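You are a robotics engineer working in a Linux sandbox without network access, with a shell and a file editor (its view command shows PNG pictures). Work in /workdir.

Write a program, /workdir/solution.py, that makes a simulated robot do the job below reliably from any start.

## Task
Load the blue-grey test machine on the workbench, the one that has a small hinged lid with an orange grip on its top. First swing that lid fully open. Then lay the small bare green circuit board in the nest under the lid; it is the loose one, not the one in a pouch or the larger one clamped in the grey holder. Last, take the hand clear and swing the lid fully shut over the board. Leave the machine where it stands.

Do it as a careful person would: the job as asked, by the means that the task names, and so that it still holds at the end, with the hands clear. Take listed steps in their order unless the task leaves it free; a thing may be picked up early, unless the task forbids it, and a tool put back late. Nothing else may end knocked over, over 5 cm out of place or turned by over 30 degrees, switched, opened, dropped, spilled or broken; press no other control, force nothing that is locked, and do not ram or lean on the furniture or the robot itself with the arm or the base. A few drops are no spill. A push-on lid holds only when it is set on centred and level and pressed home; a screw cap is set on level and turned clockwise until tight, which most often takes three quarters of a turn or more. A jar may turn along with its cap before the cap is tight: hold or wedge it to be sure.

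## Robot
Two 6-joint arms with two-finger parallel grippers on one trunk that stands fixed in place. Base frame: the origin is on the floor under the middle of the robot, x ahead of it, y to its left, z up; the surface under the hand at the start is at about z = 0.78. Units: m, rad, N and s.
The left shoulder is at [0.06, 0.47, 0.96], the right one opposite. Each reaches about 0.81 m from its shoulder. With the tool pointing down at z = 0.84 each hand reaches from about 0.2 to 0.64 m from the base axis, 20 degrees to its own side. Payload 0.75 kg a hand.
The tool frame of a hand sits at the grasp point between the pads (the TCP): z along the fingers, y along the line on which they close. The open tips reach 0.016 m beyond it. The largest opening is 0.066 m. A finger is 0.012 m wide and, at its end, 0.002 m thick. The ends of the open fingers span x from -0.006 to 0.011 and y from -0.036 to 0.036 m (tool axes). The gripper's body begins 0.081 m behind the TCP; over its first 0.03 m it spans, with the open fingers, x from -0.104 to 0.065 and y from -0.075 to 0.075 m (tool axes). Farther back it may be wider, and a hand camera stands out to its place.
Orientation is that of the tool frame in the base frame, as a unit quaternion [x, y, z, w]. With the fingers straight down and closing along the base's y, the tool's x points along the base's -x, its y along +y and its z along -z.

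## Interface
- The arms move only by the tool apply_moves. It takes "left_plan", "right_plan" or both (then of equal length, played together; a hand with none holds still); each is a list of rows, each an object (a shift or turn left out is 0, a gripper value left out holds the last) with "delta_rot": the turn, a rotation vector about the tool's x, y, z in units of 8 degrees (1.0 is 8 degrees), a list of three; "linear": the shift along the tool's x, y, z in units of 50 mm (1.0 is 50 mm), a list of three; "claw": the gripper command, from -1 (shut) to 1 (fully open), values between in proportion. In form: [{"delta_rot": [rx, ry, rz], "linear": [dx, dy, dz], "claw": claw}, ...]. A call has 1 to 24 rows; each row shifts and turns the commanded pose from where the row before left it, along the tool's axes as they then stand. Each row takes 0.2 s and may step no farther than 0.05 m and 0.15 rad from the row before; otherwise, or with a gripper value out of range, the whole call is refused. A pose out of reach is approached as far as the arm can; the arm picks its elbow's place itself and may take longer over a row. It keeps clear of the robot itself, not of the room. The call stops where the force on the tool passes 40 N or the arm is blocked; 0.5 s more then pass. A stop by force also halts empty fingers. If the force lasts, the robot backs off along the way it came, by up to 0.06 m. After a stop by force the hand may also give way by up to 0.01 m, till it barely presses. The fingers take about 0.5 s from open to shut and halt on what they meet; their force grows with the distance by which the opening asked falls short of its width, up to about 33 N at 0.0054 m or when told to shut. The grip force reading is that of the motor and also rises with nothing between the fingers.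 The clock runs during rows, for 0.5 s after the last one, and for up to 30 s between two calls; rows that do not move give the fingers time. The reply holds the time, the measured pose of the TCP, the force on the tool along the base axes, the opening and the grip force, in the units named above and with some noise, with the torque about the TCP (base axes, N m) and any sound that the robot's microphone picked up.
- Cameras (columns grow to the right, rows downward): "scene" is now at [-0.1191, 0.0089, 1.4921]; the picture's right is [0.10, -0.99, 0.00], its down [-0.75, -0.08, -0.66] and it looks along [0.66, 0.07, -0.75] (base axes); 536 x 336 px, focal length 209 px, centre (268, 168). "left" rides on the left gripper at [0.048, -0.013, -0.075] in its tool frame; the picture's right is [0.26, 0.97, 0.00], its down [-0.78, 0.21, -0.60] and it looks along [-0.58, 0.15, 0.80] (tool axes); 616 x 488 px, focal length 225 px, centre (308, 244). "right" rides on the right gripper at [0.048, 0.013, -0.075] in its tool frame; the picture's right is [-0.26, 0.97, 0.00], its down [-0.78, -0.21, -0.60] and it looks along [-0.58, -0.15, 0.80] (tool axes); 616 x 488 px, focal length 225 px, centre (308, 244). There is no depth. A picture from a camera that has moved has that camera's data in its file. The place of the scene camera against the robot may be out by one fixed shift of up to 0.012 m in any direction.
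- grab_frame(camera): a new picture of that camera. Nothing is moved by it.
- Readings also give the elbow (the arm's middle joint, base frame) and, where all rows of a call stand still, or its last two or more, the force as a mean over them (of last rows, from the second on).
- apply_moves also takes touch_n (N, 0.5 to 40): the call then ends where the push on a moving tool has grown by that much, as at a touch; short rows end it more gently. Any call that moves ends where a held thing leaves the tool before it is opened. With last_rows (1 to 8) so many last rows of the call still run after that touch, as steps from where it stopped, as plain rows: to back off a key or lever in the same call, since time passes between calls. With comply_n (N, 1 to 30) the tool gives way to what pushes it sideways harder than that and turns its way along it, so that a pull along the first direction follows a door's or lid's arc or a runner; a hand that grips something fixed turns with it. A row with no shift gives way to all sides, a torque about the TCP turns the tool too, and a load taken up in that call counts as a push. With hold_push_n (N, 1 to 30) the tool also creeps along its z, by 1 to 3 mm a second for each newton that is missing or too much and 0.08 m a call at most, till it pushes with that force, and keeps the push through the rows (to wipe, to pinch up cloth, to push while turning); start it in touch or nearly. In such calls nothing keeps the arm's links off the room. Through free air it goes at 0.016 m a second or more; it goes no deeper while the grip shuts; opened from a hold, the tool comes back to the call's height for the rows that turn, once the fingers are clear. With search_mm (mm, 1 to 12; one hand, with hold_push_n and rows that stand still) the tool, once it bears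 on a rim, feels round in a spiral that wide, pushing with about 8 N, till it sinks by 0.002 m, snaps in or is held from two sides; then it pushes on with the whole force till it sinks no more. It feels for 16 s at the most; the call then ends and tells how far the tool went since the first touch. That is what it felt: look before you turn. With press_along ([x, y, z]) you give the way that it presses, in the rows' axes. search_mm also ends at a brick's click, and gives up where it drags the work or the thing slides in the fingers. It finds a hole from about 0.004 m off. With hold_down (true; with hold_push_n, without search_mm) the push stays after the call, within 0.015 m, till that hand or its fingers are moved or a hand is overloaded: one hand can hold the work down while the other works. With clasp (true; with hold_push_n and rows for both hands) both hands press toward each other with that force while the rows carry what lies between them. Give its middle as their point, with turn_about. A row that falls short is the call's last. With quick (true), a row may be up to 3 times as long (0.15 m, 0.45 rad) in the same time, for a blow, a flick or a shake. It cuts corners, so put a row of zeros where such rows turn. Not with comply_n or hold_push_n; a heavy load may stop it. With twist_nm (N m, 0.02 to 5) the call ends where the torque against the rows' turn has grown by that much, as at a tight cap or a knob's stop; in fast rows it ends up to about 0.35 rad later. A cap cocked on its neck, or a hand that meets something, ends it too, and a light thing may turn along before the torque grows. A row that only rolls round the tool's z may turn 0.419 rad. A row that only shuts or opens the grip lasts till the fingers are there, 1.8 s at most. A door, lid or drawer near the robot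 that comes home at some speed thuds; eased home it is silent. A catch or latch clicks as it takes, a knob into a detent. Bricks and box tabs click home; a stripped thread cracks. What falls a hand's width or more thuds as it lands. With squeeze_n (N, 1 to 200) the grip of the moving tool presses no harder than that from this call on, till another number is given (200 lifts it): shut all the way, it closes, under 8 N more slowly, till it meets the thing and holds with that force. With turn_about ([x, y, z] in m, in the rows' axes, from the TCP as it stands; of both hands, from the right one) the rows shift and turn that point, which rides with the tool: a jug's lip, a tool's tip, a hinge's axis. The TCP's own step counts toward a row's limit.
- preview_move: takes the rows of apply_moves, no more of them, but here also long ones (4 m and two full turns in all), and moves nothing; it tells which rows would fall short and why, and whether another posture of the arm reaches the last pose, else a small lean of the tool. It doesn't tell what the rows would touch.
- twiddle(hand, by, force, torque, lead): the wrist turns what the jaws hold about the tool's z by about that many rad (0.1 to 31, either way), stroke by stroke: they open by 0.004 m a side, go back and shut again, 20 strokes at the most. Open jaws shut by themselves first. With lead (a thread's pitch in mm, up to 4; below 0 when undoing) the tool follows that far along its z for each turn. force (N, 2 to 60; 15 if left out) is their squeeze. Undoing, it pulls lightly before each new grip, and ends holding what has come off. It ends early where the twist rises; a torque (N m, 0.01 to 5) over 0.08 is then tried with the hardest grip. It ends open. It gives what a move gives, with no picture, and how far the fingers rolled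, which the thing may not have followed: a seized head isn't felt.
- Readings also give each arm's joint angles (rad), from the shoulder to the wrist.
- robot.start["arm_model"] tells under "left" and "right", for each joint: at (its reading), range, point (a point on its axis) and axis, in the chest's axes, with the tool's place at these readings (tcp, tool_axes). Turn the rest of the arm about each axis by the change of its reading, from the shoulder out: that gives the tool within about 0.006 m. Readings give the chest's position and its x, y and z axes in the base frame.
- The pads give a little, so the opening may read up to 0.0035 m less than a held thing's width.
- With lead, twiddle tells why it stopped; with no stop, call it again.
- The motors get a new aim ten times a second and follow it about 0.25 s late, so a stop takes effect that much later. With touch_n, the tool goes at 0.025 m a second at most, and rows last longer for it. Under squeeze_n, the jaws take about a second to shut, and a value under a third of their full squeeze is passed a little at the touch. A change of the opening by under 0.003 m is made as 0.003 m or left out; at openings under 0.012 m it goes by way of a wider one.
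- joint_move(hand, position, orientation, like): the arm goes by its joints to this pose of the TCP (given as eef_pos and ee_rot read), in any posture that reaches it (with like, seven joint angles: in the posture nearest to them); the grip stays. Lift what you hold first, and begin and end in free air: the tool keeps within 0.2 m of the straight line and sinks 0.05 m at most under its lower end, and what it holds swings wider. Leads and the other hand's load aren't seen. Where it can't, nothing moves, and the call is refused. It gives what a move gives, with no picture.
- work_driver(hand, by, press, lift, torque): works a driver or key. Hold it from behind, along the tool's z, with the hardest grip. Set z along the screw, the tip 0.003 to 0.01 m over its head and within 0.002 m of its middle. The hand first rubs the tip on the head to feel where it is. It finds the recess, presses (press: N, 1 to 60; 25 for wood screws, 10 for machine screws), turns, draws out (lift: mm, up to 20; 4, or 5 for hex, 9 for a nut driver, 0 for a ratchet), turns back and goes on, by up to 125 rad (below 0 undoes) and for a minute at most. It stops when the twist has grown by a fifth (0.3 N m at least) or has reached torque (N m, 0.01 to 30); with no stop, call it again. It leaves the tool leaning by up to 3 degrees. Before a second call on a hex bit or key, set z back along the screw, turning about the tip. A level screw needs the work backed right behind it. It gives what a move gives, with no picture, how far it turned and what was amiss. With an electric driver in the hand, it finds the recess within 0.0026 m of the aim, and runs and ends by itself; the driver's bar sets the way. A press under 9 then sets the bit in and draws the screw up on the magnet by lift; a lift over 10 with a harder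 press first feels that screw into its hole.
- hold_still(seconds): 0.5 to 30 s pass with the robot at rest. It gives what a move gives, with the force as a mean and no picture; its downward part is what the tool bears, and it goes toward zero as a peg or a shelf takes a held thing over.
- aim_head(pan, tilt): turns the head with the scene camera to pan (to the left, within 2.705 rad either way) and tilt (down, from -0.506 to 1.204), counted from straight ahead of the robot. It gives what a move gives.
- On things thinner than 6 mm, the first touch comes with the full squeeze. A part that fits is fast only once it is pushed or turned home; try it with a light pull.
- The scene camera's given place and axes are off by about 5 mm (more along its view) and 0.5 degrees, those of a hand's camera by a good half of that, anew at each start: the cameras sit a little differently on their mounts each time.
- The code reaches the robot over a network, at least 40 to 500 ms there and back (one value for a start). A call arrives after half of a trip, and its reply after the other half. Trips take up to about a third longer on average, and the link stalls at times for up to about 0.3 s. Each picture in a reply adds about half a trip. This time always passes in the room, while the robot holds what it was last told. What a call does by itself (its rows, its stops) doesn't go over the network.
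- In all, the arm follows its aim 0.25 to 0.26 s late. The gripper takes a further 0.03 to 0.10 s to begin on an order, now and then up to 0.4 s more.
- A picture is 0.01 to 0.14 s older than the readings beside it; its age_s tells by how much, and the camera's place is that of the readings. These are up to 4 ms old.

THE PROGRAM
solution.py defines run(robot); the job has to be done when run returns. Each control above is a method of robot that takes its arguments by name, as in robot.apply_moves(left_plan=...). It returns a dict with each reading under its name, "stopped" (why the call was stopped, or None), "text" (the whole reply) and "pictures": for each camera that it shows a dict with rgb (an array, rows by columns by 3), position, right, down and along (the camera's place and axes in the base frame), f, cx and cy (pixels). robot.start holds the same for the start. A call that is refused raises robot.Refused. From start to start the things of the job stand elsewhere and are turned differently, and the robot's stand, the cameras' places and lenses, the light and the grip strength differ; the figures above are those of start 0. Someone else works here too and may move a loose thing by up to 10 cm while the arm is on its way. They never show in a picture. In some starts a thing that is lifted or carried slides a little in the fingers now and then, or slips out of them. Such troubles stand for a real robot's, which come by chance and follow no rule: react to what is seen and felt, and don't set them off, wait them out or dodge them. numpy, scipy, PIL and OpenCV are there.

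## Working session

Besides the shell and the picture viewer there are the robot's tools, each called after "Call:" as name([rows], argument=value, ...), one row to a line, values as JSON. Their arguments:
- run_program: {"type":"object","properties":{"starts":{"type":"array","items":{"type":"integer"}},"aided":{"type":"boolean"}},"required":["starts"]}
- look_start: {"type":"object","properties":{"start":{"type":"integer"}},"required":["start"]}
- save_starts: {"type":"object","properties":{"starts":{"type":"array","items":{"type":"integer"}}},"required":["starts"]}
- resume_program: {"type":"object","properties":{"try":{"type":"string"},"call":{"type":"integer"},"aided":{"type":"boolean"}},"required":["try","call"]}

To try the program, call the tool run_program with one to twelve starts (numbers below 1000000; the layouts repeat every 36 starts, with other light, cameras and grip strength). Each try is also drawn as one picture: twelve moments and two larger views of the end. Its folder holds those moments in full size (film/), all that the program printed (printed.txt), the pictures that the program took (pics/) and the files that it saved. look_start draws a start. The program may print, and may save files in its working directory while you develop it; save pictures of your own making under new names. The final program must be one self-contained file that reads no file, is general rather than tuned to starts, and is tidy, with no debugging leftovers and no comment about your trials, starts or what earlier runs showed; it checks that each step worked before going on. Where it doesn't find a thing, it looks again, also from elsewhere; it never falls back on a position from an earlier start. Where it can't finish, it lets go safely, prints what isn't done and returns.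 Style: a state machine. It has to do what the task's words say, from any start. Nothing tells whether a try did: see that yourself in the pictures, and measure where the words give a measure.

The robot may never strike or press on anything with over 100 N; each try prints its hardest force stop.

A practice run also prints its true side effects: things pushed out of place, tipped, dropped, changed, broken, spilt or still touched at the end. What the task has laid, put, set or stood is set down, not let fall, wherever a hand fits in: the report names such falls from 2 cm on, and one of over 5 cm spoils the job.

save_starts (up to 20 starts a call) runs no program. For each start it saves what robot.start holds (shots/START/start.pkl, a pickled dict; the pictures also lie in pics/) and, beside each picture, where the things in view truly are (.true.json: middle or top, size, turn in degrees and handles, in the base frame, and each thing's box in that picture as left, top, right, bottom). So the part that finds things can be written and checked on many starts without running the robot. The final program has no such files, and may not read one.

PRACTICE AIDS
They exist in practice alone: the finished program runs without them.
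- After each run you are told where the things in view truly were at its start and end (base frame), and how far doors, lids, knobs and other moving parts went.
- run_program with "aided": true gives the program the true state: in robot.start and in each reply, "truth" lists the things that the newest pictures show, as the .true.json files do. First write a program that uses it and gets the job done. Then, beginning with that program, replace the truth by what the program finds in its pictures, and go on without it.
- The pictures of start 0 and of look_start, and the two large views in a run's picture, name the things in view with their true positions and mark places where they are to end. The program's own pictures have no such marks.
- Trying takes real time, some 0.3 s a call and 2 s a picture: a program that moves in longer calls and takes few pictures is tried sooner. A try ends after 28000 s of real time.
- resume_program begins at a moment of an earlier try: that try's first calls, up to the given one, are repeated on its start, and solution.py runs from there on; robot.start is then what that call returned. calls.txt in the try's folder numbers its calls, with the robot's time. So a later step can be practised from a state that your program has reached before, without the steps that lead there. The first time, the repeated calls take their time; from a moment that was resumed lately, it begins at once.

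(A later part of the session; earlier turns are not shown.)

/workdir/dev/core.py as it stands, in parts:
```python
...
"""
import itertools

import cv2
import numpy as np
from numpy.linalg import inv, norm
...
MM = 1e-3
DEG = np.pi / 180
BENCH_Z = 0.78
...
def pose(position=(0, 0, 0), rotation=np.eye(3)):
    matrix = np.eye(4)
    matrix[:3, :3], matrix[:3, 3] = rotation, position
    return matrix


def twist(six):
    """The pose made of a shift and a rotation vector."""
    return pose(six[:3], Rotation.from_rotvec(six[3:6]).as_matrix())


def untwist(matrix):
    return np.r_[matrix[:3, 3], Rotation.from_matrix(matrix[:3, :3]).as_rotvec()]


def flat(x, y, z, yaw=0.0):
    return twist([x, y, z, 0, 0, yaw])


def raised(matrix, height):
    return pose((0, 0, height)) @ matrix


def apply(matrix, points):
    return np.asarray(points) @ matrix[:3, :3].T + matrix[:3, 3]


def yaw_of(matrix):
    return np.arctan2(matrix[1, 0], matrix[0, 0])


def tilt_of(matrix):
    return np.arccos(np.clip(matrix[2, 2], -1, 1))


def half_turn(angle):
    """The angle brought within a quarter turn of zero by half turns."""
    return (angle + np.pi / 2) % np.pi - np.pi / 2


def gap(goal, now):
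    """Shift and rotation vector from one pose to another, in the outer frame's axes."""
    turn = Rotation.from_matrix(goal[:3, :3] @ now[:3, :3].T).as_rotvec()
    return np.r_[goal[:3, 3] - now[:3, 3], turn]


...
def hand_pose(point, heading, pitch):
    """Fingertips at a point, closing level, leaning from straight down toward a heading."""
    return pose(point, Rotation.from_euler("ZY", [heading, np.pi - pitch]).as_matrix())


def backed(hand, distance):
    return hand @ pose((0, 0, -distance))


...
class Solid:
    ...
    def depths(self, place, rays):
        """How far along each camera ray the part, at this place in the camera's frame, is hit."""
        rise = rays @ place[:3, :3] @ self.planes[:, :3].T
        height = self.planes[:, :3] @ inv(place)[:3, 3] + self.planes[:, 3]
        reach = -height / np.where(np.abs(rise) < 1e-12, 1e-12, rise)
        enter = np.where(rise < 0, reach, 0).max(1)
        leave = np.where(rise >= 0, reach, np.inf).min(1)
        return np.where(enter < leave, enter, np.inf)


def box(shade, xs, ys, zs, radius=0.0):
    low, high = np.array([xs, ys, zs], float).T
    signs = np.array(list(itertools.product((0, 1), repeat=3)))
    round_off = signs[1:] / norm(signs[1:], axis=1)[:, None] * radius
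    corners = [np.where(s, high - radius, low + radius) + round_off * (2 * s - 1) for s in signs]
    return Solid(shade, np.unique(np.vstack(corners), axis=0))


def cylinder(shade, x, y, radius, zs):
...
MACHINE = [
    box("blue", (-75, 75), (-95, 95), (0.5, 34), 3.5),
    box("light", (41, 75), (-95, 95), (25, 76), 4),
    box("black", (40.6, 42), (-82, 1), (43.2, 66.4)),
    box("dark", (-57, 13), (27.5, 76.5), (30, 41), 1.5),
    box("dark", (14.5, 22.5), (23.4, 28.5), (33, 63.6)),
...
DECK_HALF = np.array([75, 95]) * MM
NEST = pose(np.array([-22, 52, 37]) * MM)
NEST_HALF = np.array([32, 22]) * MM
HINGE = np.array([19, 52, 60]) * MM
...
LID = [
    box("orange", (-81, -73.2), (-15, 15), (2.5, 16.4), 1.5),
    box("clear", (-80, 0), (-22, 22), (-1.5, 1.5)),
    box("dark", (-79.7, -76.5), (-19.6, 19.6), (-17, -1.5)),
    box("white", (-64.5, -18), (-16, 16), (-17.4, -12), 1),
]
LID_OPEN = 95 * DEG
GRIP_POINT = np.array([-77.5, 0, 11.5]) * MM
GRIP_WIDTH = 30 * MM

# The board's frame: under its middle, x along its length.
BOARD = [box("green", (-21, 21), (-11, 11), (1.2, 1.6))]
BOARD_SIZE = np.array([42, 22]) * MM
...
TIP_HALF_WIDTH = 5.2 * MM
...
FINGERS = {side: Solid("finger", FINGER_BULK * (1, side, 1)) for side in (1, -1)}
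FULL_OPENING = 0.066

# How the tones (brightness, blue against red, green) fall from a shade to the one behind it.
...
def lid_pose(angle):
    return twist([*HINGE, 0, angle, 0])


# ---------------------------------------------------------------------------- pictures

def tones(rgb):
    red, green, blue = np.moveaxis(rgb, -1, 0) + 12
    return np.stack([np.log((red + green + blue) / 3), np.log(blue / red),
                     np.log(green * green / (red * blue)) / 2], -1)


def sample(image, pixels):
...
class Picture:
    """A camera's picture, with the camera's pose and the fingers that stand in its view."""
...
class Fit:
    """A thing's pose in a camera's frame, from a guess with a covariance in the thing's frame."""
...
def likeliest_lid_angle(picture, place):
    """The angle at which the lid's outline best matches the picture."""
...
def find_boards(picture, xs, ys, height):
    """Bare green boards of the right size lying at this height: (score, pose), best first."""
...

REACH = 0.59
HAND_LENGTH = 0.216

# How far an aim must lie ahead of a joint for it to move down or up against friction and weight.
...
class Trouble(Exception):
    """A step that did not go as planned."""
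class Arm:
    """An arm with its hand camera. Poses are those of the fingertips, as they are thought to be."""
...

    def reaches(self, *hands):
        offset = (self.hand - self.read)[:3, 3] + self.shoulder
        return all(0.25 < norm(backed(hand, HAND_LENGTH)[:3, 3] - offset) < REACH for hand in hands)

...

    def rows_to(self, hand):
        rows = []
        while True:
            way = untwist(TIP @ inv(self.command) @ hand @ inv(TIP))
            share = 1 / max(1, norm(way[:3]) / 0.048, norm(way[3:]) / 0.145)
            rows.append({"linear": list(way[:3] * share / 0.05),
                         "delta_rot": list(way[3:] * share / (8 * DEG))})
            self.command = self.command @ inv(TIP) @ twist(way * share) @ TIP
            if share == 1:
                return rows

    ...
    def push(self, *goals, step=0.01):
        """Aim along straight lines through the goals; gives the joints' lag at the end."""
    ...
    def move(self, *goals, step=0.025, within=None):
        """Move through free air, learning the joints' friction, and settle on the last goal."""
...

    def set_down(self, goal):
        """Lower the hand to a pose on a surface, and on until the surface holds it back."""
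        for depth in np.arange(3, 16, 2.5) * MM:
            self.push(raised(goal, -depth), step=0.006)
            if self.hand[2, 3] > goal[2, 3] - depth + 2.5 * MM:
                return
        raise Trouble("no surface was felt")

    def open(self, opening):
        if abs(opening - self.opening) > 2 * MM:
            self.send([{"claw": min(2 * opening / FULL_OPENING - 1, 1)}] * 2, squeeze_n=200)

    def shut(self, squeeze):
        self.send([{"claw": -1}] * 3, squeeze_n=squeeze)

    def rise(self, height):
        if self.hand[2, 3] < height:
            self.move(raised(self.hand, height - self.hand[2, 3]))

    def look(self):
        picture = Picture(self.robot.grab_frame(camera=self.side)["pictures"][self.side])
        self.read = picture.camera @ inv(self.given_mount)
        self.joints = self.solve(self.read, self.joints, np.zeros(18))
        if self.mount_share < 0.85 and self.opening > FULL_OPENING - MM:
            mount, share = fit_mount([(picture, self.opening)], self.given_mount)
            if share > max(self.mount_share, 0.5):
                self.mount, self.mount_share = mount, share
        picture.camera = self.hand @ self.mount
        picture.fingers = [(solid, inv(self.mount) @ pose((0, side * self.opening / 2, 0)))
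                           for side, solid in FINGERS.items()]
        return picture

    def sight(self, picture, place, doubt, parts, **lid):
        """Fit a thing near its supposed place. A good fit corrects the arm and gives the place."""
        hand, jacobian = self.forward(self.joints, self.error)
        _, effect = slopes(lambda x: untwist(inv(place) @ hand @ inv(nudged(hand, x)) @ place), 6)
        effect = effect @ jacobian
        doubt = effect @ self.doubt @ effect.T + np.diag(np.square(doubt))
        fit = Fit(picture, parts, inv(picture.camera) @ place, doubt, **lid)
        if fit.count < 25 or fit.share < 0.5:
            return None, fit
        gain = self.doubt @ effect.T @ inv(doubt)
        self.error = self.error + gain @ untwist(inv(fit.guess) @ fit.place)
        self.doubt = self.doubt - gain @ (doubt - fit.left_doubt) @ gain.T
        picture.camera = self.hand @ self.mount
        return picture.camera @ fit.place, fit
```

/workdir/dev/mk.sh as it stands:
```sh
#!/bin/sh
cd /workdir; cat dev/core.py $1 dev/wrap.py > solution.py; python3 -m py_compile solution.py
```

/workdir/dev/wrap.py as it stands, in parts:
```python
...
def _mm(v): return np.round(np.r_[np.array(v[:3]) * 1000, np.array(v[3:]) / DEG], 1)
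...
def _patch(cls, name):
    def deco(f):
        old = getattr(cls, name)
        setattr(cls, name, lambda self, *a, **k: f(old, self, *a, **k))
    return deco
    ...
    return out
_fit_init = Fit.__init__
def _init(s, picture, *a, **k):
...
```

View /workdir/v/re0.png

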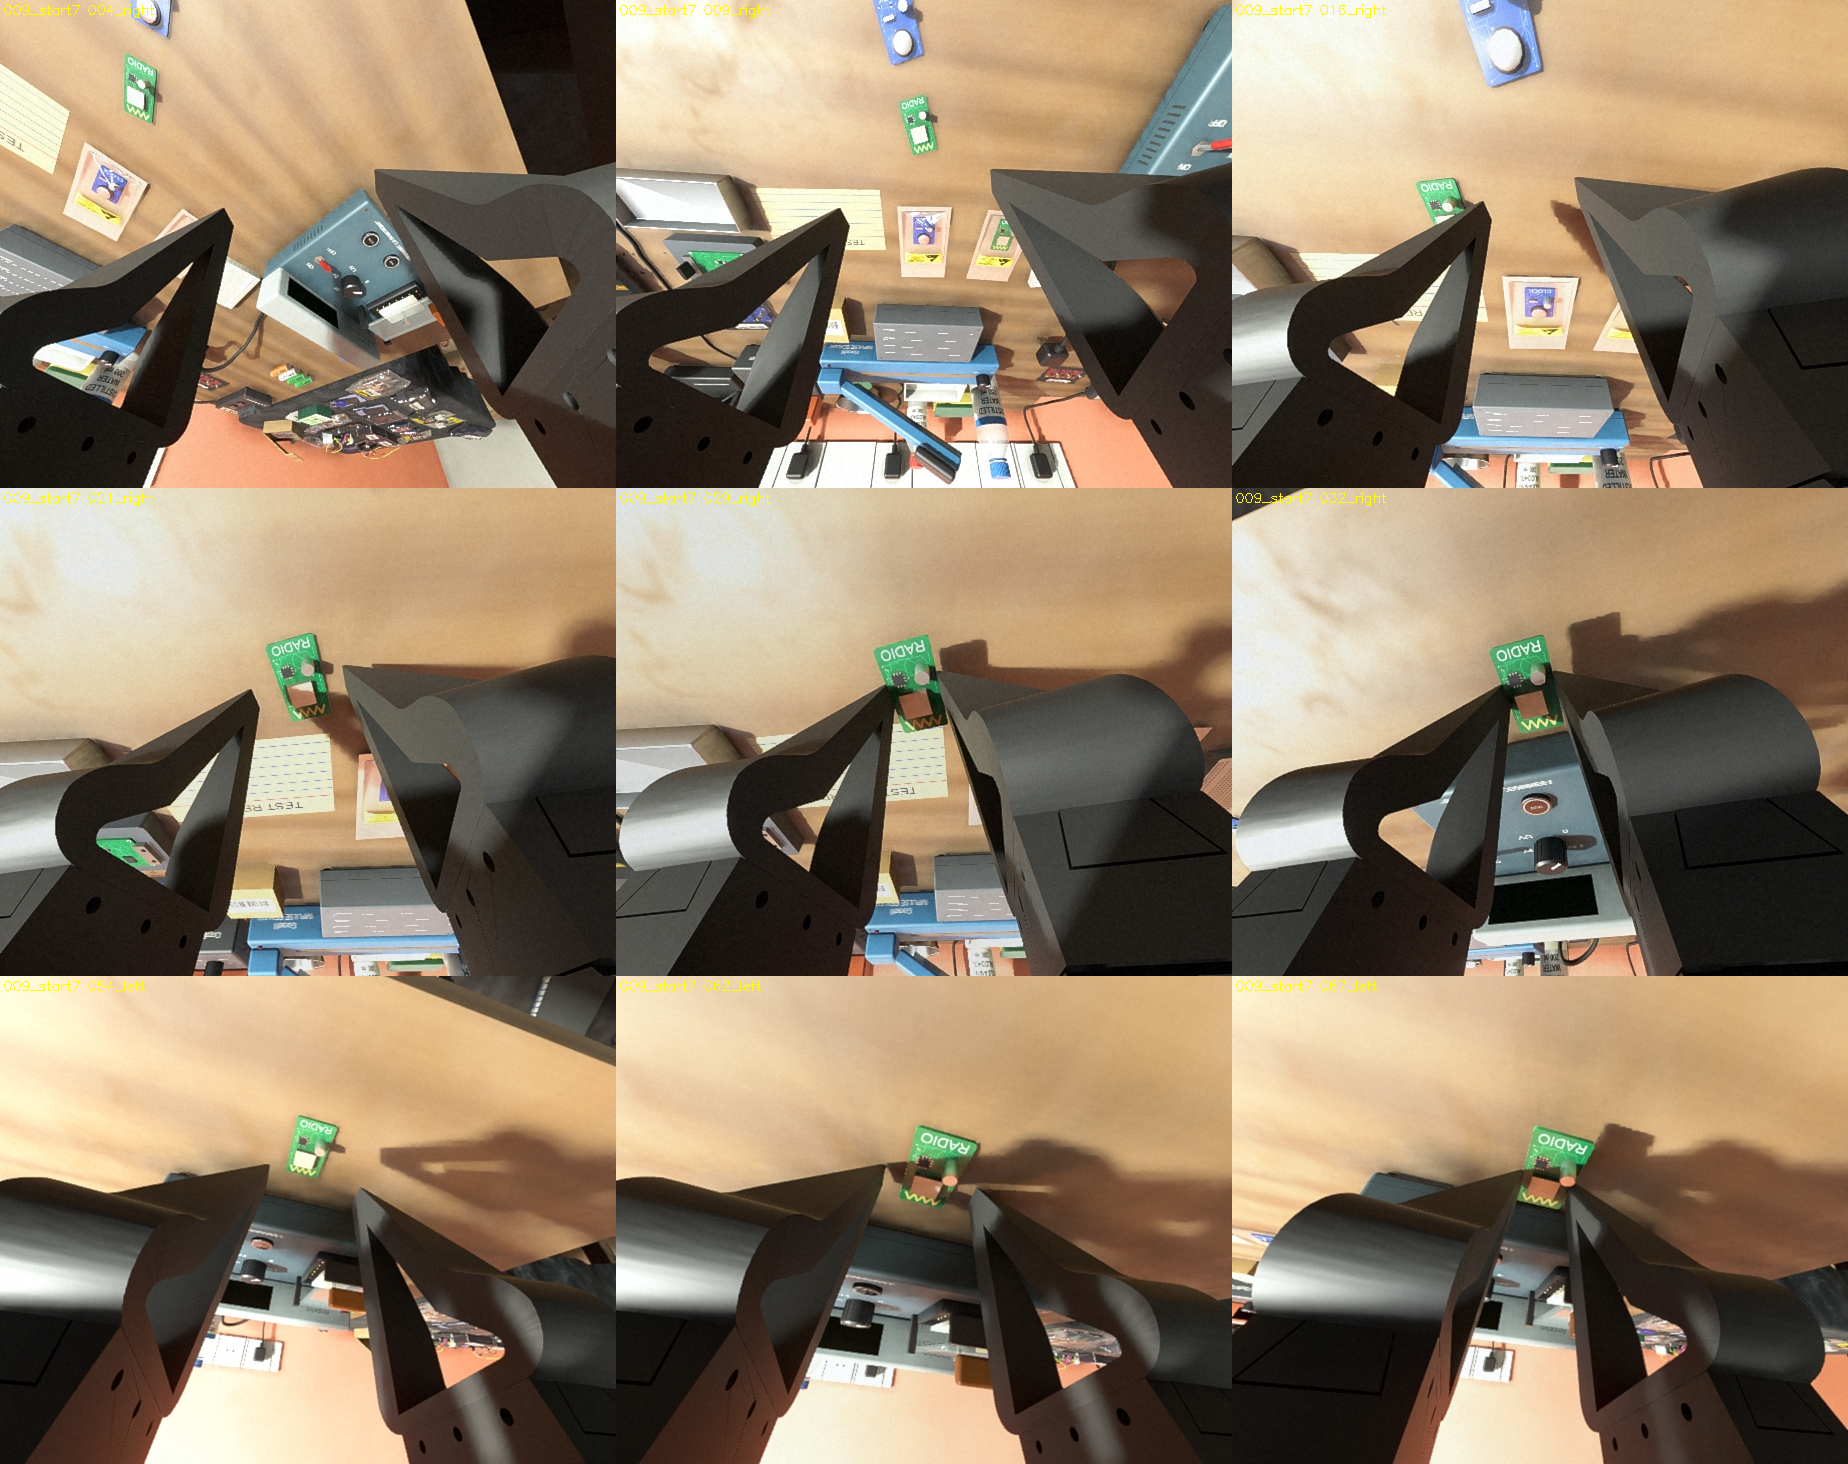

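View /workdir/v/re1.png

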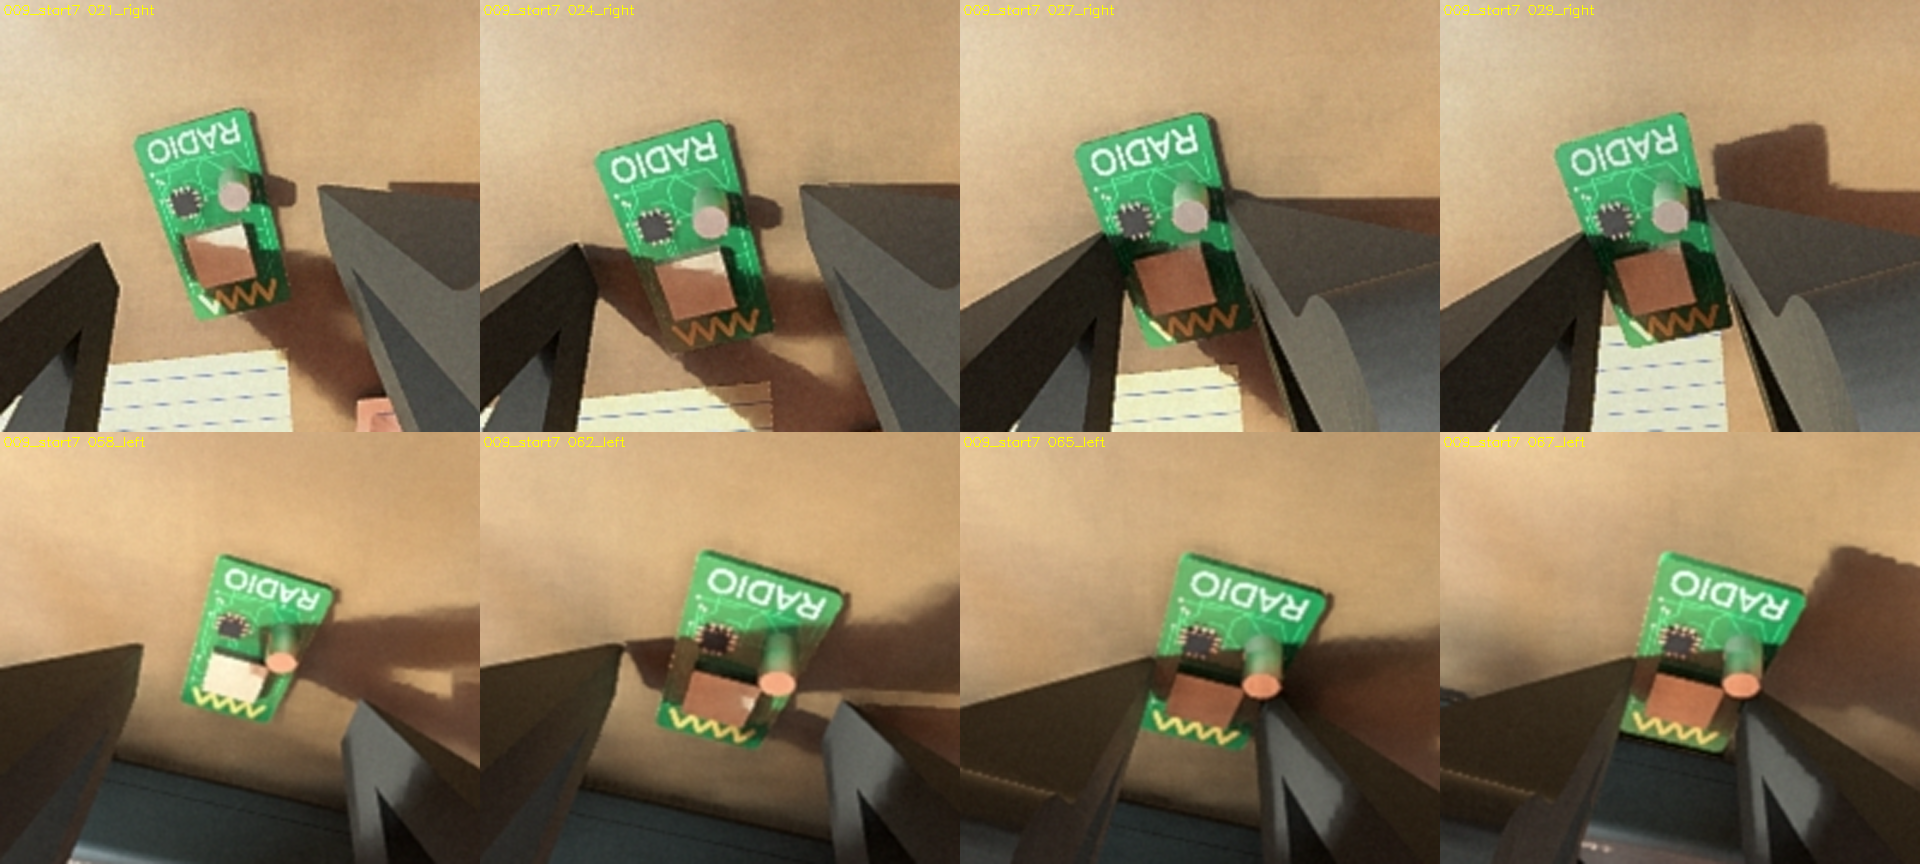

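```bash
cd /workdir; python3 - <<'E'
import json,numpy as np
def rect(t):
    c=np.array(t['centre'][:2]); a=np.radians(t['yaw']); R=np.array([[np.cos(a),-np.sin(a)],[np.sin(a),np.cos(a)]]); h=np.array(t['size'][:2])/2
    s=np.linspace(-1,1,41); P=np.vstack([np.c_[s,np.ones(41)],np.c_[s,-np.ones(41)],np.c_[np.ones(41),s],np.c_[-np.ones(41),s]])*h
    return P@R.T+c
for s in range(36):
    th={}
    for c in ('scene','right','left'):
        for t in json.load(open(f'shots/{s}/pics/000_{c}.true.json'))['things']:
            if 'size' in t and 'centre' in t and 'yaw' in t: th[t['name']+str(t['centre'])]=t
    b=[t for t in th.values() if t['name']=='radio module'][0]; m=[t for t in th.values() if t['name']=='module tester'][0]; B=rect(b)
    d=sorted((np.linalg.norm(B[:,None]-rect(t)[None],axis=2).min(),t['name']) for t in th.values() if t is not b)
    print(s,m['centre'][:2],b['centre'][:2],b['yaw']+90,[(round(a*1000),n) for a,n in d[:2]])
E
```

```text
0 [0.43, -0.05] [0.413, -0.278] 200.0 [(37, 'clock module'), (76, 'unsealed pouch')]
1 [0.48, 0.0] [0.35, -0.201] -47.0 [(88, 'clock module'), (103, 'module tester')]
2 [0.43, 0.0] [0.266, -0.142] 200.0 [(79, 'module tester'), (165, 'clock module')]
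3 [0.43, 0.0] [0.284, -0.108] -46.0 [(53, 'module tester'), (178, 'clock module')]
4 [0.43, -0.05] [0.293, -0.211] 49.0 [(69, 'module tester'), (132, 'clock module')]
5 [0.43, 0.05] [0.287, -0.174] 13.0 [(81, 'clock module'), (124, 'module tester')]
6 [0.48, 0.0] [0.396, -0.249] 179.0 [(30, 'clock module'), (143, 'module tester')]
7 [0.43, 0.0] [0.44, -0.283] 19.0 [(23, 'clock module'), (50, 'unsealed pouch')]
8 [0.43, 0.05] [0.443, -0.196] 157.0 [(44, 'clock module'), (45, 'unsealed pouch')]
9 [0.43, 0.0] [0.453, -0.195] 14.0 [(36, 'unsealed pouch'), (57, 'unsealed pouch')]
10 [0.43, 0.0] [0.435, -0.244] 140.0 [(46, 'clock module'), (69, 'unsealed pouch')]
11 [0.43, 0.0] [0.41, -0.229] -28.0 [(44, 'clock module'), (82, 'unsealed pouch')]
12 [0.43, 0.05] [0.396, -0.107] 59.0 [(38, 'module tester'), (98, 'unsealed pouch')]
13 [0.43, -0.05] [0.292, -0.264] 37.0 [(94, 'clock module'), (111, 'module tester')]
14 [0.48, 0.0] [0.479, -0.161] 33.0 [(45, 'module tester'), (104, 'clock module')]
15 [0.48, 0.0] [0.503, -0.172] -65.0 [(41, 'unsealed pouch'), (53, 'module tester')]
16 [0.43, 0.0] [0.342, -0.183] 269.0 [(67, 'module tester'), (87, 'clock module')]
17 [0.48, 0.0] [0.37, -0.129] 208.0 [(26, 'module tester'), (155, 'clock module')]
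18 [0.48, -0.05] [0.337, -0.249] -20.0 [(96, 'clock module'), (110, 'module tester')]
19 [0.48, 0.0] [0.353, -0.201] 97.0 [(86, 'clock module'), (94, 'module tester')]
20 [0.43, -0.05] [0.439, -0.277] 131.0 [(51, 'unsealed pouch'), (59, 'unsealed pouch')]
21 [0.43, 0.0] [0.409, -0.202] 70.0 [(60, 'clock module'), (84, 'module tester')]
22 [0.43, 0.0] [0.31, -0.244] 5.0 [(50, 'clock module'), (138, 'module tester')]
23 [0.43, 0.0] [0.287, -0.258] 224.0 [(66, 'clock module'), (153, 'module tester')]
24 [0.43, 0.05] [0.39, -0.149] 87.0 [(62, 'clock module'), (82, 'module tester')]
25 [0.43, 0.0] [0.366, -0.192] 183.0 [(81, 'clock module'), (85, 'module tester')]
26 [0.43, 0.0] [0.307, -0.249] 24.0 [(53, 'clock module'), (139, 'module tester')]
27 [0.43, -0.05] [0.313, -0.256] 224.0 [(85, 'clock module'), (95, 'module tester')]
28 [0.43, 0.0] [0.45, -0.199] 161.0 [(39, 'unsealed pouch'), (54, 'unsealed pouch')]
29 [0.43, -0.05] [0.319, -0.257] 174.0 [(77, 'clock module'), (104, 'module tester')]
30 [0.43, 0.0] [0.46, -0.166] 161.0 [(30, 'unsealed pouch'), (54, 'module tester')]
31 [0.43, -0.05] [0.474, -0.33] -83.0 [(60, 'unsealed pouch'), (64, 'clock module')]
32 [0.43, 0.0] [0.326, -0.193] 254.0 [(81, 'module tester'), (84, 'clock module')]
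33 [0.43, 0.0] [0.37, -0.158] 18.0 [(46, 'module tester'), (115, 'clock module')]
34 [0.43, -0.05] [0.285, -0.302] 189.0 [(62, 'clock module'), (152, 'module tester')]
35 [0.43, 0.0] [0.379, -0.215] 156.0 [(49, 'clock module'), (101, 'module tester')]
```

```bash
cd /workdir; python3 - <<'E'
s=open('dev/core.py').read()
s=s.replace("import itertools\n","import itertools\nfrom collections import Counter\nfrom enum import Enum, auto\n")
s=s.replace('''        return np.where(enter < leave, enter, np.inf)
''','''        return np.where(enter < leave, enter, np.inf)

    def frame(self):
        """Points along the part's edges."""
        a, b = self.corners[self.edges[:, 2]], self.corners[self.edges[:, 3]]
        return np.vstack([a + (b - a) * t for t in np.linspace(0, 1, 12)])

    def distance(self, points):
        """About how far outside the part the nearest of the points lies."""
        return (points @ self.planes[:, :3].T + self.planes[:, 3]).max(1).min()
''')
s=s.replace("GRIP_POINT = np.array([-77.5, 0, 11.5]) * MM\nGRIP_WIDTH = 30 * MM\n","GRIP_POINT = np.array([-79.5, 0, 12.5]) * MM\n")
s=s.replace("FULL_OPENING = 0.066\n","GRIPPER_BODY = box(\"finger\", (-108, 62), (-75, 75), (-130, -98))\nFULL_OPENING = 0.066\n")
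s=s.replace('''    return twist([*HINGE, 0, angle, 0])
''','''    return twist([*HINGE, 0, angle, 0])


def clearance(hand, opening, lid_angle):
    """The room between the machine and a hand in its frame, the very fingertips left out."""
    points = np.vstack([solid.frame() + (0, side * opening / 2, 0) for side, solid in FINGERS.items()]
                       + [GRIPPER_BODY.frame()])
    points = apply(hand, points[points[:, 2] < -10 * MM])
    on_lid = apply(inv(lid_pose(lid_angle)), points)
    return min([solid.distance(points) for solid in MACHINE] + [solid.distance(on_lid) for solid in LID])
''')
a=s.index("    def reaches(self"); b=s.index("    def rows_to(")
s=s[:a]+'''    def reaches(self, hand, spare=0.0):
        wrist = backed(hand, HAND_LENGTH)[:3, 3] - (self.hand - self.read)[:3, 3]
        return 0.22 < norm(wrist - self.shoulder) < REACH - spare

    def drawn_in(self, hand):
        """The pose, shifted level toward the shoulder as far as needed to reach it."""
        inward = (self.shoulder - backed(hand, HAND_LENGTH)[:3, 3]) * (1, 1, 0)
        for share in np.arange(0, 0.6, 0.01):
            if self.reaches(pose(share * inward) @ hand):
                return pose(share * inward) @ hand
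        raise Trouble(f"the place is out of the {self.side} arm's reach")

    def handy(self, heading):
        """Of a heading and its opposite, the one that suits the wrist."""
        return self.inward * 30 * DEG + half_turn(heading - self.inward * 30 * DEG)

'''+s[b:]
a=s.index("    def set_down(self"); b=s.index("    def open(self")
s=s[:a]+'''    def travel(self, goal, within=None):
        """Move to a goal, above everything on the bench unless it is close by."""
        if norm(gap(goal, self.hand)[:2]) > 0.06:
            self.move(*[self.drawn_in(raised(hand, max(TRAVEL_Z - hand[2, 3], 0)))
                        for hand in (self.hand, goal)], goal, step=0.035, within=within)
        else:
            self.move(goal, within=within)

    def set_down(self, goal, beyond=12 * MM):
        """Lower the hand to a pose and on, till a surface stops it; gives the height left."""
        self.push(raised(goal, -1.5 * MM), step=0.006)
        for depth in np.arange(4.5 * MM, beyond + 3 * MM, 3 * MM):
            before = self.hand[2, 3]
            self.push(raised(goal, -depth))
            if before - self.hand[2, 3] < 1 * MM and self.hand[2, 3] > goal[2, 3] - depth + 2 * MM:
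                return self.hand[2, 3] - goal[2, 3]
        raise Trouble("no surface was felt")

'''+s[b:]
a=s.index("    def rise(self"); b=s.index("    def look(self")
s=s[:a]+'''    def park(self):
        rest = hand_pose((self.shoulder[0] + 0.21, 0.7 * self.shoulder[1], TRAVEL_Z + 0.05), 0, 0)
        if norm(gap(rest, self.hand)[:3]) > 0.03:
            self.travel(rest)
        self.open(FULL_OPENING)

'''+s[b:]
s=s.replace("REACH = 0.59\nHAND_LENGTH = 0.216\n","REACH = 0.587\nHAND_LENGTH = 0.216\nTRAVEL_Z = BENCH_Z + 0.17\n")
s+='''

# ---------------------------------------------------------------------------- the job

MACHINE_DOUBT = [0.5 * MM] * 3 + [0.2 * DEG] * 3
ON_BENCH_DOUBT = [5 * MM] * 2 + [0.3 * MM] + [0.2 * DEG] * 2 + [8 * DEG]
ON_MACHINE_DOUBT = [5 * MM] * 2 + [3 * MM] + [5 * DEG] * 2 + [8 * DEG]
IN_HAND_DOUBT = [5 * MM, 1 * MM, 1.5 * MM, 2 * DEG, 6 * DEG, 2 * DEG]

LID_PITCH = 25 * DEG
NEST_PITCH = 22 * DEG
CARRY_HEIGHT = 25 * MM
HANDOVER_X = -0.125
MOST_VISITS = 10


class State(Enum):
    FIND_MACHINE = auto()
    OPEN_LID = auto()
    FIND_BOARD = auto()
    PICK_BOARD = auto()
    PASS_BOARD = auto()
    LAY_BOARD = auto()
    CHECK_NEST = auto()
    SHUT_LID = auto()
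    DONE = auto()
    GIVE_UP = auto()


class MachineLost(Trouble):
    """The machine is not seen where it was."""


class Job:
    """The state machine. Each state's method does one step, checks it and gives the next state."""

    def __init__(self, robot):
        self.robot = robot
        self.arms = [Arm(robot, side) for side in ("left", "right")]
        self.arm = None
        self.loader = None
        self.machine = None
        self.lid_angle = 0.0
        self.board = None
        self.held = None
        self.held_width = 0.0
        self.pouches = []
        self.oriented = set()
        self.visits = Counter()
        self.undone = ["open the lid", "lay the board in the nest", "shut the lid"]

    def run(self):
        state = State.FIND_MACHINE
        while state not in (State.DONE, State.GIVE_UP):
            self.visits[state] += 1
            if self.visits[state] > MOST_VISITS:
                break
            try:
                state = getattr(self, state.name.lower())()
            except (Trouble, self.robot.Refused) as trouble:
                print(f"{state.name}: {trouble}")
                state = self.recover(state, trouble)
        self.let_go()
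        for arm in self.arms:
            with suppress(Trouble, self.robot.Refused):
                arm.park()
        print("Done." if state is State.DONE else "Not done: " + "; ".join(self.undone) + ".")

    def recover(self, state, trouble):
        self.let_go()
        if isinstance(trouble, MachineLost):
            return State.FIND_MACHINE
        if state in (State.FIND_MACHINE, State.OPEN_LID, State.SHUT_LID):
            return state
        return State.FIND_BOARD

    def let_go(self):
        """Set down what the working hand holds, and draw the hand back."""
        arm = self.arm
        if arm is None:
            return
        with suppress(Trouble, self.robot.Refused):
            if self.holds_board():
                arm.set_down(arm.hand, beyond=0.08)
        self.held = None
        with suppress(Trouble, self.robot.Refused):
            arm.open(min(max(arm.opening + 10 * MM, 30 * MM), FULL_OPENING))
            if arm.hand[2, 3] < TRAVEL_Z:
                arm.move(arm.drawn_in(backed(arm.hand, 0.04)))

    # ------------------------------------------------------------------------ helpers

    def use(self, arm):
        """Work with this arm from now on, the other one out of the way."""
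        if self.arm not in (None, arm):
            self.arm.park()
        self.arm = arm
        if arm not in self.oriented:
            self.watch_machine()
        return arm

    def watch_machine(self):
        """Look at the whole machine from above, and measure the lid's angle."""
        arm = self.arm
        point = apply(self.machine, (-0.055, -arm.inward * NEST[1, 3], 0.145))
        arm.travel(arm.drawn_in(hand_pose(point, yaw_of(self.machine), 15 * DEG)))
        arm.open(FULL_OPENING)
        picture = arm.look()
        if self.sight_machine(picture) is None:
            raise MachineLost("the machine is not where it was")
        self.oriented.add(arm)
        if arm is self.loader:
            place = inv(picture.camera) @ self.machine
            fit = Fit(picture, MACHINE, place, np.diag(np.square(MACHINE_DOUBT)), LID,
                      likeliest_lid_angle(picture, place), 3 * DEG)
            self.lid_angle = fit.angle

    def sight_machine(self, picture):
        return self.arm.sight(picture, self.machine, MACHINE_DOUBT, MACHINE,
                              hinged=LID, angle=self.lid_angle, angle_doubt=2 * DEG)[0]

    def over_machine(self, place):
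        return (np.abs(apply(inv(self.machine), place[:3, 3])[:2]) < DECK_HALF).all()

    def sight_board(self, picture, near, radius):
        """The loose board's pose, if the picture shows it within a radius of a point."""
        steps = np.arange(-radius - 0.03, radius + 0.03, max(1.5 * MM, radius / 100))
        found = [(score, place) for height in (0, NEST[2, 3])
                 for score, place in find_boards(picture, near[0] + steps, near[1] + steps, BENCH_Z + height)
                 if self.over_machine(place) == (height > 0)]
        for _, place in sorted(found, key=lambda item: -item[0])[:5]:
            if any(norm(place[:2, 3] - pouch) < 0.025 for pouch in self.pouches):
                continue
            doubt = ON_MACHINE_DOUBT if self.over_machine(place) else ON_BENCH_DOUBT
            board, _ = self.arm.sight(picture, place, doubt, BOARD, least_share=0.65)
            if board is not None:
                return board
        return None

    def lid_hold(self, angle):
        """The hand's pose on the lid's grip, leaning as little as the arm's reach allows."""
        point = apply(self.machine @ lid_pose(angle), GRIP_POINT)
        for pitch in LID_PITCH + np.arange(0, 30, 0.5) * DEG:
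            hand = backed(hand_pose(point, yaw_of(self.machine), pitch), -3 * MM)
            if self.loader.reaches(hand):
                return hand
        raise Trouble("the lid is out of reach")

    def swing_lid(self, goal):
        """Pinch the grip's ends, follow its arc to an angle, let go and see how far the lid went."""
        arm = self.arm
        arm.move(arm.drawn_in(backed(self.lid_hold(self.lid_angle), 0.03)))
        self.sight_machine(arm.look())
        arm.open(54 * MM)
        hold = self.lid_hold(self.lid_angle)
        arm.move(backed(hold, 0.012), within=2 * MM)
        arm.move(hold, step=0.006)
        arm.shut(30 if self.lid_angle < 10 * DEG else 12)
        if not 26 * MM < arm.opening < 47 * MM:
            raise Trouble("the lid's grip is not between the fingers")
        angles = np.linspace(self.lid_angle, goal, int(abs(goal - self.lid_angle) / (4 * DEG)) + 2)[1:]
        if self.lid_angle < 10 * DEG and len(angles) > 8:
            arm.push(*map(self.lid_hold, angles[:7]))
            arm.shut(12)
            angles = angles[7:]
        arm.push(*map(self.lid_hold, angles))
        self.lid_angle = np.clip(goal, 0, LID_OPEN)
        arm.push(arm.hand)
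        arm.open(54 * MM)
        arm.move(arm.drawn_in(backed(arm.hand, 0.03)))
        self.watch_machine()

    def grasps(self, arm, board):
        """Poses (with the width held) in which an arm can take the board, the best first."""
        found = []
        for turn, width in ((0, BOARD_SIZE[1]), (90 * DEG, BOARD_SIZE[0])):
            heading = arm.handy(yaw_of(board) + turn)
            for pitch in np.array([22, 28, 34] if arm is self.loader else [0, 10, 20, 30]) * DEG:
                hand = raised(hand_pose(board[:3, 3], heading, pitch), TIP_HALF_WIDTH * np.sin(pitch))
                if arm.reaches(hand) and arm.reaches(backed(hand, 0.03)):
                    room = clearance(inv(self.machine) @ hand, width + 12 * MM, self.lid_angle)
                    found.append((min(room, 0), hand, width))
        return [item[1:] for item in sorted(found, key=lambda item: -item[0])]

    def taker(self, board):
        """The arm that is to take the board."""
        for arm in sorted(self.arms, key=lambda arm: arm is not self.loader):
            if self.grasps(arm, board):
                return arm
        raise Trouble("the board is out of reach")

    def holds_board(self):
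        return self.held is not None and abs(self.arm.opening - self.held_width) < 4 * MM

    def hand_for(self, board):
        """The hand's pose that puts the held board at this place, either way round."""
        options = [board @ flat(0, 0, 0, turn) @ inv(self.held) for turn in (0, np.pi)]
        return min(options, key=lambda hand: abs(yaw_of(hand @ flat(0, 0, 0, np.pi))
                                                 - self.arm.inward * 30 * DEG))

    def carry(self, *hands, within=None):
        try:
            self.arm.move(*hands, step=0.02, within=within)
        finally:
            self.board = self.arm.hand @ self.held
        if not self.holds_board():
            raise Trouble("the board has slipped out of the fingers")

    def carry_to_front(self, goal):
        """Carry the board low round the machine to a pose in front of it."""
        hand = self.arm.hand
        out = hand @ np.eye(4)
        out[:3, 3] += self.machine[:3, 0] * min((inv(self.machine) @ goal)[0, 3] - (inv(self.machine) @ hand)[0, 3], 0)
        self.carry(out, goal)

    def put_board(self, place):
        """Set the held board down at a place and take the fingers off it."""
        arm = self.arm
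        goal = self.hand_for(place)
        self.carry(raised(goal, 12 * MM), within=1.5 * MM)
        height = arm.set_down(goal)
        if not self.holds_board():
            raise Trouble("the board has slipped out of the fingers")
        arm.open(self.held_width + 10 * MM)
        self.board, self.held = place, None
        arm.move(raised(backed(arm.hand, 0.015), 0.015), step=0.012)

    # ------------------------------------------------------------------------ states

    def find_machine(self):
        for arm in self.arms:
            arm.park()
        self.arm = None
        for aim in (None, (0, 0.85), (0.45, 0.9), (-0.45, 0.9), (0, 1.15)):
            if aim:
                self.robot.aim_head(pan=aim[0], tilt=aim[1])
            self.machine = find_machine(Picture(self.robot.grab_frame(camera="scene")["pictures"]["scene"]))
            if self.machine is not None:
                nest = (self.machine @ NEST)[:3, 3]
                self.loader = min(self.arms, key=lambda arm: norm(arm.shoulder - nest))
                return State.OPEN_LID
        raise Trouble("the machine is not to be seen")

    def open_lid(self):
        self.use(self.loader)
        self.watch_machine()
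        if self.lid_angle < LID_OPEN - 2.5 * DEG:
            self.swing_lid(LID_OPEN + (3 + self.visits[State.OPEN_LID]) * DEG)
        if self.lid_angle < LID_OPEN - 2.5 * DEG:
            raise Trouble("the lid is not fully open")
        self.undone = ["lay the board in the nest", "shut the lid"]
        return State.FIND_BOARD

    def places_to_look(self):
        if self.board is not None:
            yield self.board[:2, 3]
        if self.arm is not None:
            self.arm.park()
        picture = Picture(self.robot.grab_frame(camera="scene")["pictures"]["scene"])
        xs, ys = np.arange(0.15, 0.62, 0.002), np.arange(-0.55, 0.45, 0.002)
        for _, place in find_boards(picture, xs, ys, BENCH_Z)[:3]:
            yield place[:2, 3]
        for y, x in itertools.product((-0.22, 0, -0.42, 0.22), (-0.12, 0.04)):
            yield apply(self.machine, (x, y, 0))[:2]

    def find_board(self):
        for point in self.places_to_look():
            arm = self.use(min(self.arms, key=lambda arm: norm(arm.shoulder[:2] - point)))
            arm.travel(arm.drawn_in(hand_pose((*point, BENCH_Z + 0.15), 0, 0)))
            arm.open(FULL_OPENING)
            self.board = self.sight_board(arm.look(), point, 0.16)
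            if self.board is not None:
                return State.PICK_BOARD
        raise Trouble("the board is not to be seen")

    def pick_board(self):
        arm = self.use(self.taker(self.board))
        hand, width = self.grasps(arm, self.board)[0]
        arm.travel(arm.drawn_in(backed(hand, 0.08)))
        for _ in range(4):
            picture = arm.look()
            self.sight_machine(picture)
            board = self.sight_board(picture, self.board[:2, 3], 0.05)
            if board is None:
                raise Trouble("the board is not where it was")
            self.board = board
            if not self.grasps(arm, board):
                raise Trouble("the board is out of this arm's reach")
            hand, width = self.grasps(arm, board)[0]
            way = gap(backed(hand, 0.018), arm.hand)
            if norm(way[:3]) < 6 * MM and norm(way[3:]) < 6 * DEG:
                break
            arm.open(width + 18 * MM)
            arm.move(backed(hand, 0.018), within=2 * MM)
        else:
            raise Trouble("the hand did not come over the board")
        if arm.set_down(hand) > 4 * MM:
            raise Trouble("something is under the fingers")
        arm.shut(14)
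        self.held, self.held_width = inv(hand) @ flat(*board[:3, 3], yaw_of(board)), width - 0.7 * MM
        if not self.holds_board():
            raise Trouble("the fingers missed the board")
        self.carry(raised(hand, CARRY_HEIGHT))
        direct = arm is self.loader and width == BOARD_SIZE[1]
        return State.LAY_BOARD if direct else State.PASS_BOARD

    def pass_board(self):
        """Set the board down square before the machine, where the loading arm can take it."""
        arm = self.arm
        for y in sorted(np.arange(-0.15, 0.15, 0.01), key=lambda y: abs(y - NEST[1, 3])):
            place = self.machine @ flat(HANDOVER_X, y, 0)
            if arm.reaches(self.hand_for(place), spare=0.025) and self.grasps(self.loader, place):
                break
        else:
            raise Trouble("there is no place that both arms reach")
        self.carry_to_front(raised(self.hand_for(place), arm.hand[2, 3] - self.hand_for(place)[2, 3]))
        self.put_board(place)
        return State.PICK_BOARD

    def lay_board(self):
        arm = self.arm
        nest = self.machine @ NEST
        over = raised(self.hand_for(nest), 20 * MM)
        if not self.over_machine(self.board):
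            front = self.hand_for(self.machine @ flat(HANDOVER_X, NEST[1, 3], CARRY_HEIGHT))
            self.carry_to_front(front)
            self.carry(raised(front, over[2, 3] - front[2, 3]), over)
        else:
            self.carry(over)
        picture = arm.look()
        self.sight_machine(picture)
        fit = Fit(picture, BOARD, inv(arm.mount) @ self.held, np.diag(np.square(IN_HAND_DOUBT)))
        print("in hand", _mm(untwist(inv(fit.guess) @ fit.place)), fit.share, fit.count)
        if fit.share > 0.5:
            self.held = self.held @ pose(((inv(fit.guess) @ fit.place)[0, 3], 0, 0))
        self.put_board(nest)
        return State.CHECK_NEST

    def check_nest(self):
        arm = self.arm
        nest = self.machine @ NEST
        arm.move(arm.drawn_in(backed(hand_pose(nest[:3, 3], yaw_of(nest), NEST_PITCH), 0.05)))
        arm.open(FULL_OPENING)
        picture = arm.look()
        self.sight_machine(picture)
        board = self.sight_board(picture, nest[:2, 3], 0.05)
        if board is None:
            raise Trouble("the board is not seen in the nest")
        self.board = board
        corners = apply(inv(nest) @ board, BOARD[0].corners)
        print("corners", np.abs(corners).max(0) * 1000, tilt_of(board) / DEG)
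        if (np.abs(corners[:, :2]) > NEST_HALF + 0.5 * MM).any():
            return State.PICK_BOARD
        self.undone = ["shut the lid"]
        return State.SHUT_LID

    def shut_lid(self):
        self.use(self.loader)
        self.watch_machine()
        if self.lid_angle > 1.5 * DEG:
            self.swing_lid(-(3 + 2 * self.visits[State.SHUT_LID]) * DEG)
        if self.lid_angle > 1.5 * DEG:
            raise Trouble("the lid is not fully shut")
        return State.DONE


def run(robot):
    Job(robot).run()
'''
s=s.replace("from collections import Counter\n","from collections import Counter\nfrom contextlib import suppress\n")
s=s.replace("def sight(self, picture, place, doubt, parts, **lid):","def sight(self, picture, place, doubt, parts, least_share=0.55, **lid):").replace("fit.count < 25 or fit.share < 0.5:","fit.count < (80 if lid else 35) or fit.share < least_share:")
open('dev/core.py','w').write(s)
w=open('dev/wrap.py').read()
w=w.replace("_fit_init = Fit.__init__","""for _s in State:
    if hasattr(Job, _s.name.lower()):
        @_patch(Job, _s.name.lower())
        def _(old, s, _n=_s.name):
            print(f'== {_n} call {s.robot.n} t {s.robot.t}'); return old(s)
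@_patch(Job, 'watch_machine')
def _(old, s):
    old(s); print(f'   LID MEASURED {s.lid_angle/DEG:.1f}')
@_patch(Arm, 'set_down')
def _(old, s, *a, **k):
    h = old(s, *a, **k); print(f'   SET DOWN at {h*1000:.1f}'); return h
_fit_init = Fit.__init__""")
open('dev/wrap.py','w').write(w)
E
dev/mk.sh
```

```text
(no output)
```

Call:
run_program(starts=[7], aided=true)

```text
start 7: the program ran to its end; ended at 140 s after 91 calls; force stops 0; side effects: none; picture: runs/010_start7/film.png
truly, at the start (base frame, m): tester lid middle [0.399, 0.052, 0.84], turned to -0.0 degrees (shut 0.0, open 95.0); radio module middle [0.44, -0.283, 0.785], turned -71.0 degrees; tester nest top [0.408, 0.052, 0.817], turned -90.0 degrees; tester pressure plate middle [0.408, 0.052, 0.826], slid to -0.0 (shut 0.0, open 0.012); flash button middle [0.378, -0.058, 0.816], slid to -0.0 (shut 0.0, open 0.002); tester power switch middle [0.428, -0.072, 0.828], turned to -0.0 degrees (shut 0.0, open 50.0); test button middle [0.378, -0.018, 0.816], slid to -0.0 (shut 0.0, open 0.002); module tester middle [0.43, 0.0, 0.818], turned -90.0 degrees; voltage dial middle [0.43, -0.022, 0.823], turned to 0.0 degrees (shut 0.0, open 270.0); relay module middle [0.56, 0.16, 0.789], turned -85.0 degrees; relay module middle [0.55, 0.1, 0.789], turned -102.0 degrees; clock module middle [0.38, -0.3, 0.785], turned -70.0 degrees; wifi board multipack middle [0.601, 0.319, 0.791], turned -90.0 degrees; unsealed pouch middle [0.565, -0.18, 0.786], turned -92.0 degrees; unsealed pouch middle [0.565, -0.27, 0.786], turned -87.0 degrees; breadboard middle [0.575, -0.103, 0.784], turned -83.0 degrees
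truly, at the end (base frame, m): tester lid middle [0.398, 0.053, 0.84], turned to 0.0 degrees (shut 0.0, open 95.0); tester nest top [0.407, 0.053, 0.817], turned -90.0 degrees; clock module middle [0.38, -0.3, 0.785], turned -70.0 degrees; flash button middle [0.377, -0.057, 0.816], slid to -0.0 (shut 0.0, open 0.002); tester power switch middle [0.427, -0.071, 0.828], turned to -0.0 degrees (shut 0.0, open 50.0); index card middle [0.54, -0.38, 0.78], turned -87.0 degrees; tester pressure plate middle [0.407, 0.053, 0.829], slid to 0.0029 (shut 0.0, open 0.012); unsealed pouch middle [0.565, -0.27, 0.786], turned -87.0 degrees; solvent tray middle [0.52, -0.514, 0.79], turned -90.0 degrees; test button middle [0.377, -0.017, 0.816], slid to -0.0 (shut 0.0, open 0.002); unsealed pouch middle [0.565, -0.18, 0.786], turned -92.0 degrees; voltage dial middle [0.429, -0.021, 0.823], turned to 0.0 degrees (shut 0.0, open 270.0); motor multipack middle [0.572, 0.444, 0.793], turned -90.0 degrees; wifi board multipack middle [0.601, 0.319, 0.791], turned -90.0 degrees; relay module middle [0.56, 0.16, 0.789], turned -85.0 degrees; module tester middle [0.429, 0.001, 0.818], turned -90.0 degrees
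truly, parts that move: tester lid turns from 0 (shut) to 95 (open) degrees: -0 at the start, -0 to 95 on the way, 0 at the end; tester pressure plate slides from 0 (shut) to 12 (open) mm: -0 at the start, -0 to 2.9 on the way, 2.9 at the end; flash button slides from 0 (shut) to 2 (open) mm: -0 at the start, -0 to -0 on the way, -0 at the end; tester power switch turns from 0 (shut) to 50 (open) degrees: -0 at the start, -0 to -0 on the way, -0 at the end; test button slides from 0 (shut) to 2 (open) mm: -0 at the start, -0 to -0 on the way, -0 at the end; voltage dial turns from 0 (shut) to 270 (open) degrees: 0 at the start, 0 to 0 on the way, 0 at the end; sealer arm turns from -28 (shut) to 0 (open) degrees: -28 at the start, -28 to -28 on the way, -28 at the end; small carton flap turns from 0 (shut) to 88 (open) degrees: 0 at the start, 0 to 0 on the way, 0 at the end
 1.3 780. ] yaw -0.5 0.4s
   [71] sight left board share 0.94 n 110 lid 0.0 innov [-5.6 -1.1  3.6  0.9  0.7  5. ] dhand [ 0.1  0.  -0.1 -0.  -0.  -0. ] err [-9.4  0.3 -2.4 -0.9  0.8 -1.3] at [404.   55.4 820.5] yaw -1.0 0.1s
corners [22.5 13.1  5.5] 1.1487247391741753
== SHUT_LID call 71 t 108.2
   [72 t110.4] left -> [369.5  53.8 925. ] miss [-1.2  0.3 -1.2  0.4 -0.  -0. ] w 66.1 F [-1.9, 2.0, -8.6]
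      TRUE board [0.411, 0.054, 0.822] yaw -1.0 tilt 0 lid 95.0
   [73] sight left machine share 0.61 n 407 lid 95.9 innov [ 0.6  1.2 -0.8 -0.1 -0.2  0.2] dhand [-0.1 -1.   0.9  0.   0.1 -0.2] err [-9.4 -1.5 -1.1 -1.   0.9 -1.7] at [424.1   1.4 779.9] yaw -0.5 0.5s
   LID MEASURED 95.9
   [74 t113.6] left -> [452.7  53.  942.3] miss [-0.7 -0.5 -0.6 -0.4  0.3  0.1] w 66.1 F [-15.0, 20.5, -3.0]
      TRUE board [0.411, 0.054, 0.822] yaw -1.0 tilt 0 lid 95.0
   [75] sight left machine share 0.77 n 284 lid 95.0 innov [ 0.3 -0.9 -0.9 -0.4 -0.1 -0.3] dhand [-0.2  0.2  1.   0.3  0.1  0.2] err [-9.1 -1.7 -0.9 -0.6  0.9 -1.6] at [424.1   1.3 779.9] yaw -0.6 0.3s
   [77 t116.2] left -> [460.3  53.  926. ] miss [-0.4  0.9 -2.   0.2  0.1  0.2] w 54.0 F [3.2, -6.9, 6.3]
   [78 t117.0] left -> [460.3  53.  926. ] miss [ 2.2 -0.9  3.1 -0.4 -0.2  0.3] w 54.0 F [-3.8, 5.6, -8.3]
   [79 t118.0] left -> [460.3  53.  926. ] miss [-0.1 -1.7  1.2  0.1 -0.2 -0.4] w 54.0 F [18.4, -24.1, 1.7]
   [80 t119.1] left -> [465.4  52.9 915.1] miss [ 0.9 -0.2 -0.5 -0.1  0.1 -0.1] w 54.0 F [1.7, -4.5, 6.9]
   [81] left shut 12: w 29.7 force 9.7
      text: ['heard: click']
   [83 t128.2] left -> [364.5  53.9 842.8] miss [ 3.7  0.   4.9 -0.1 -0.6 -0.4] w 30.0 F [5.9, -6.4, 8.8]
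   [84 t129.0] left -> [368.2  53.9 847.7] miss [ 0.1  0.  -0.  -0.  -0.1  0.1] w 30.0 F [2.2, -1.6, 6.3]
   [86 t131.6] left -> [355.6  54.1 874.8] miss [ 0.2  2.3 -1.   0.5  0.3  0.2] w 53.8 F [9.6, -16.3, -3.7]
   [87 t132.7] left -> [369.5  53.8 925. ] miss [-1.   1.2 -0.3 -0.2 -0.3 -0. ] w 53.8 F [-11.4, 19.0, -3.2]
      TRUE board [0.411, 0.056, 0.822] yaw -1.0 tilt 0 lid 0.0
   [89] sight left machine share 0.76 n 376 lid -0.2 innov [-1.4  2.4  1.1  0.4 -0.1 -0. ] dhand [ 1.5 -1.3 -1.3 -0.4  0.1  0. ] err [-7.9 -2.7 -1.6 -1.2  1.1 -1.4] at [424.    1.3 780. ] yaw -0.5 0.4s
   LID MEASURED -0.2
   [90 t137.3] left -> [360.2  54.  962.6] miss [-0.1  0.3  2.4 -0.  -0.2 -0.1] w 65.8 F [-1.3, 2.3, -10.2]
   [91 t140.1] left -> [ 270.1  329.1 1000. ] miss [-4.8  0.6  4.5 -0.8 -0.7  0. ] w 65.8 F [11.3, -8.8, 3.0]
Done.
```

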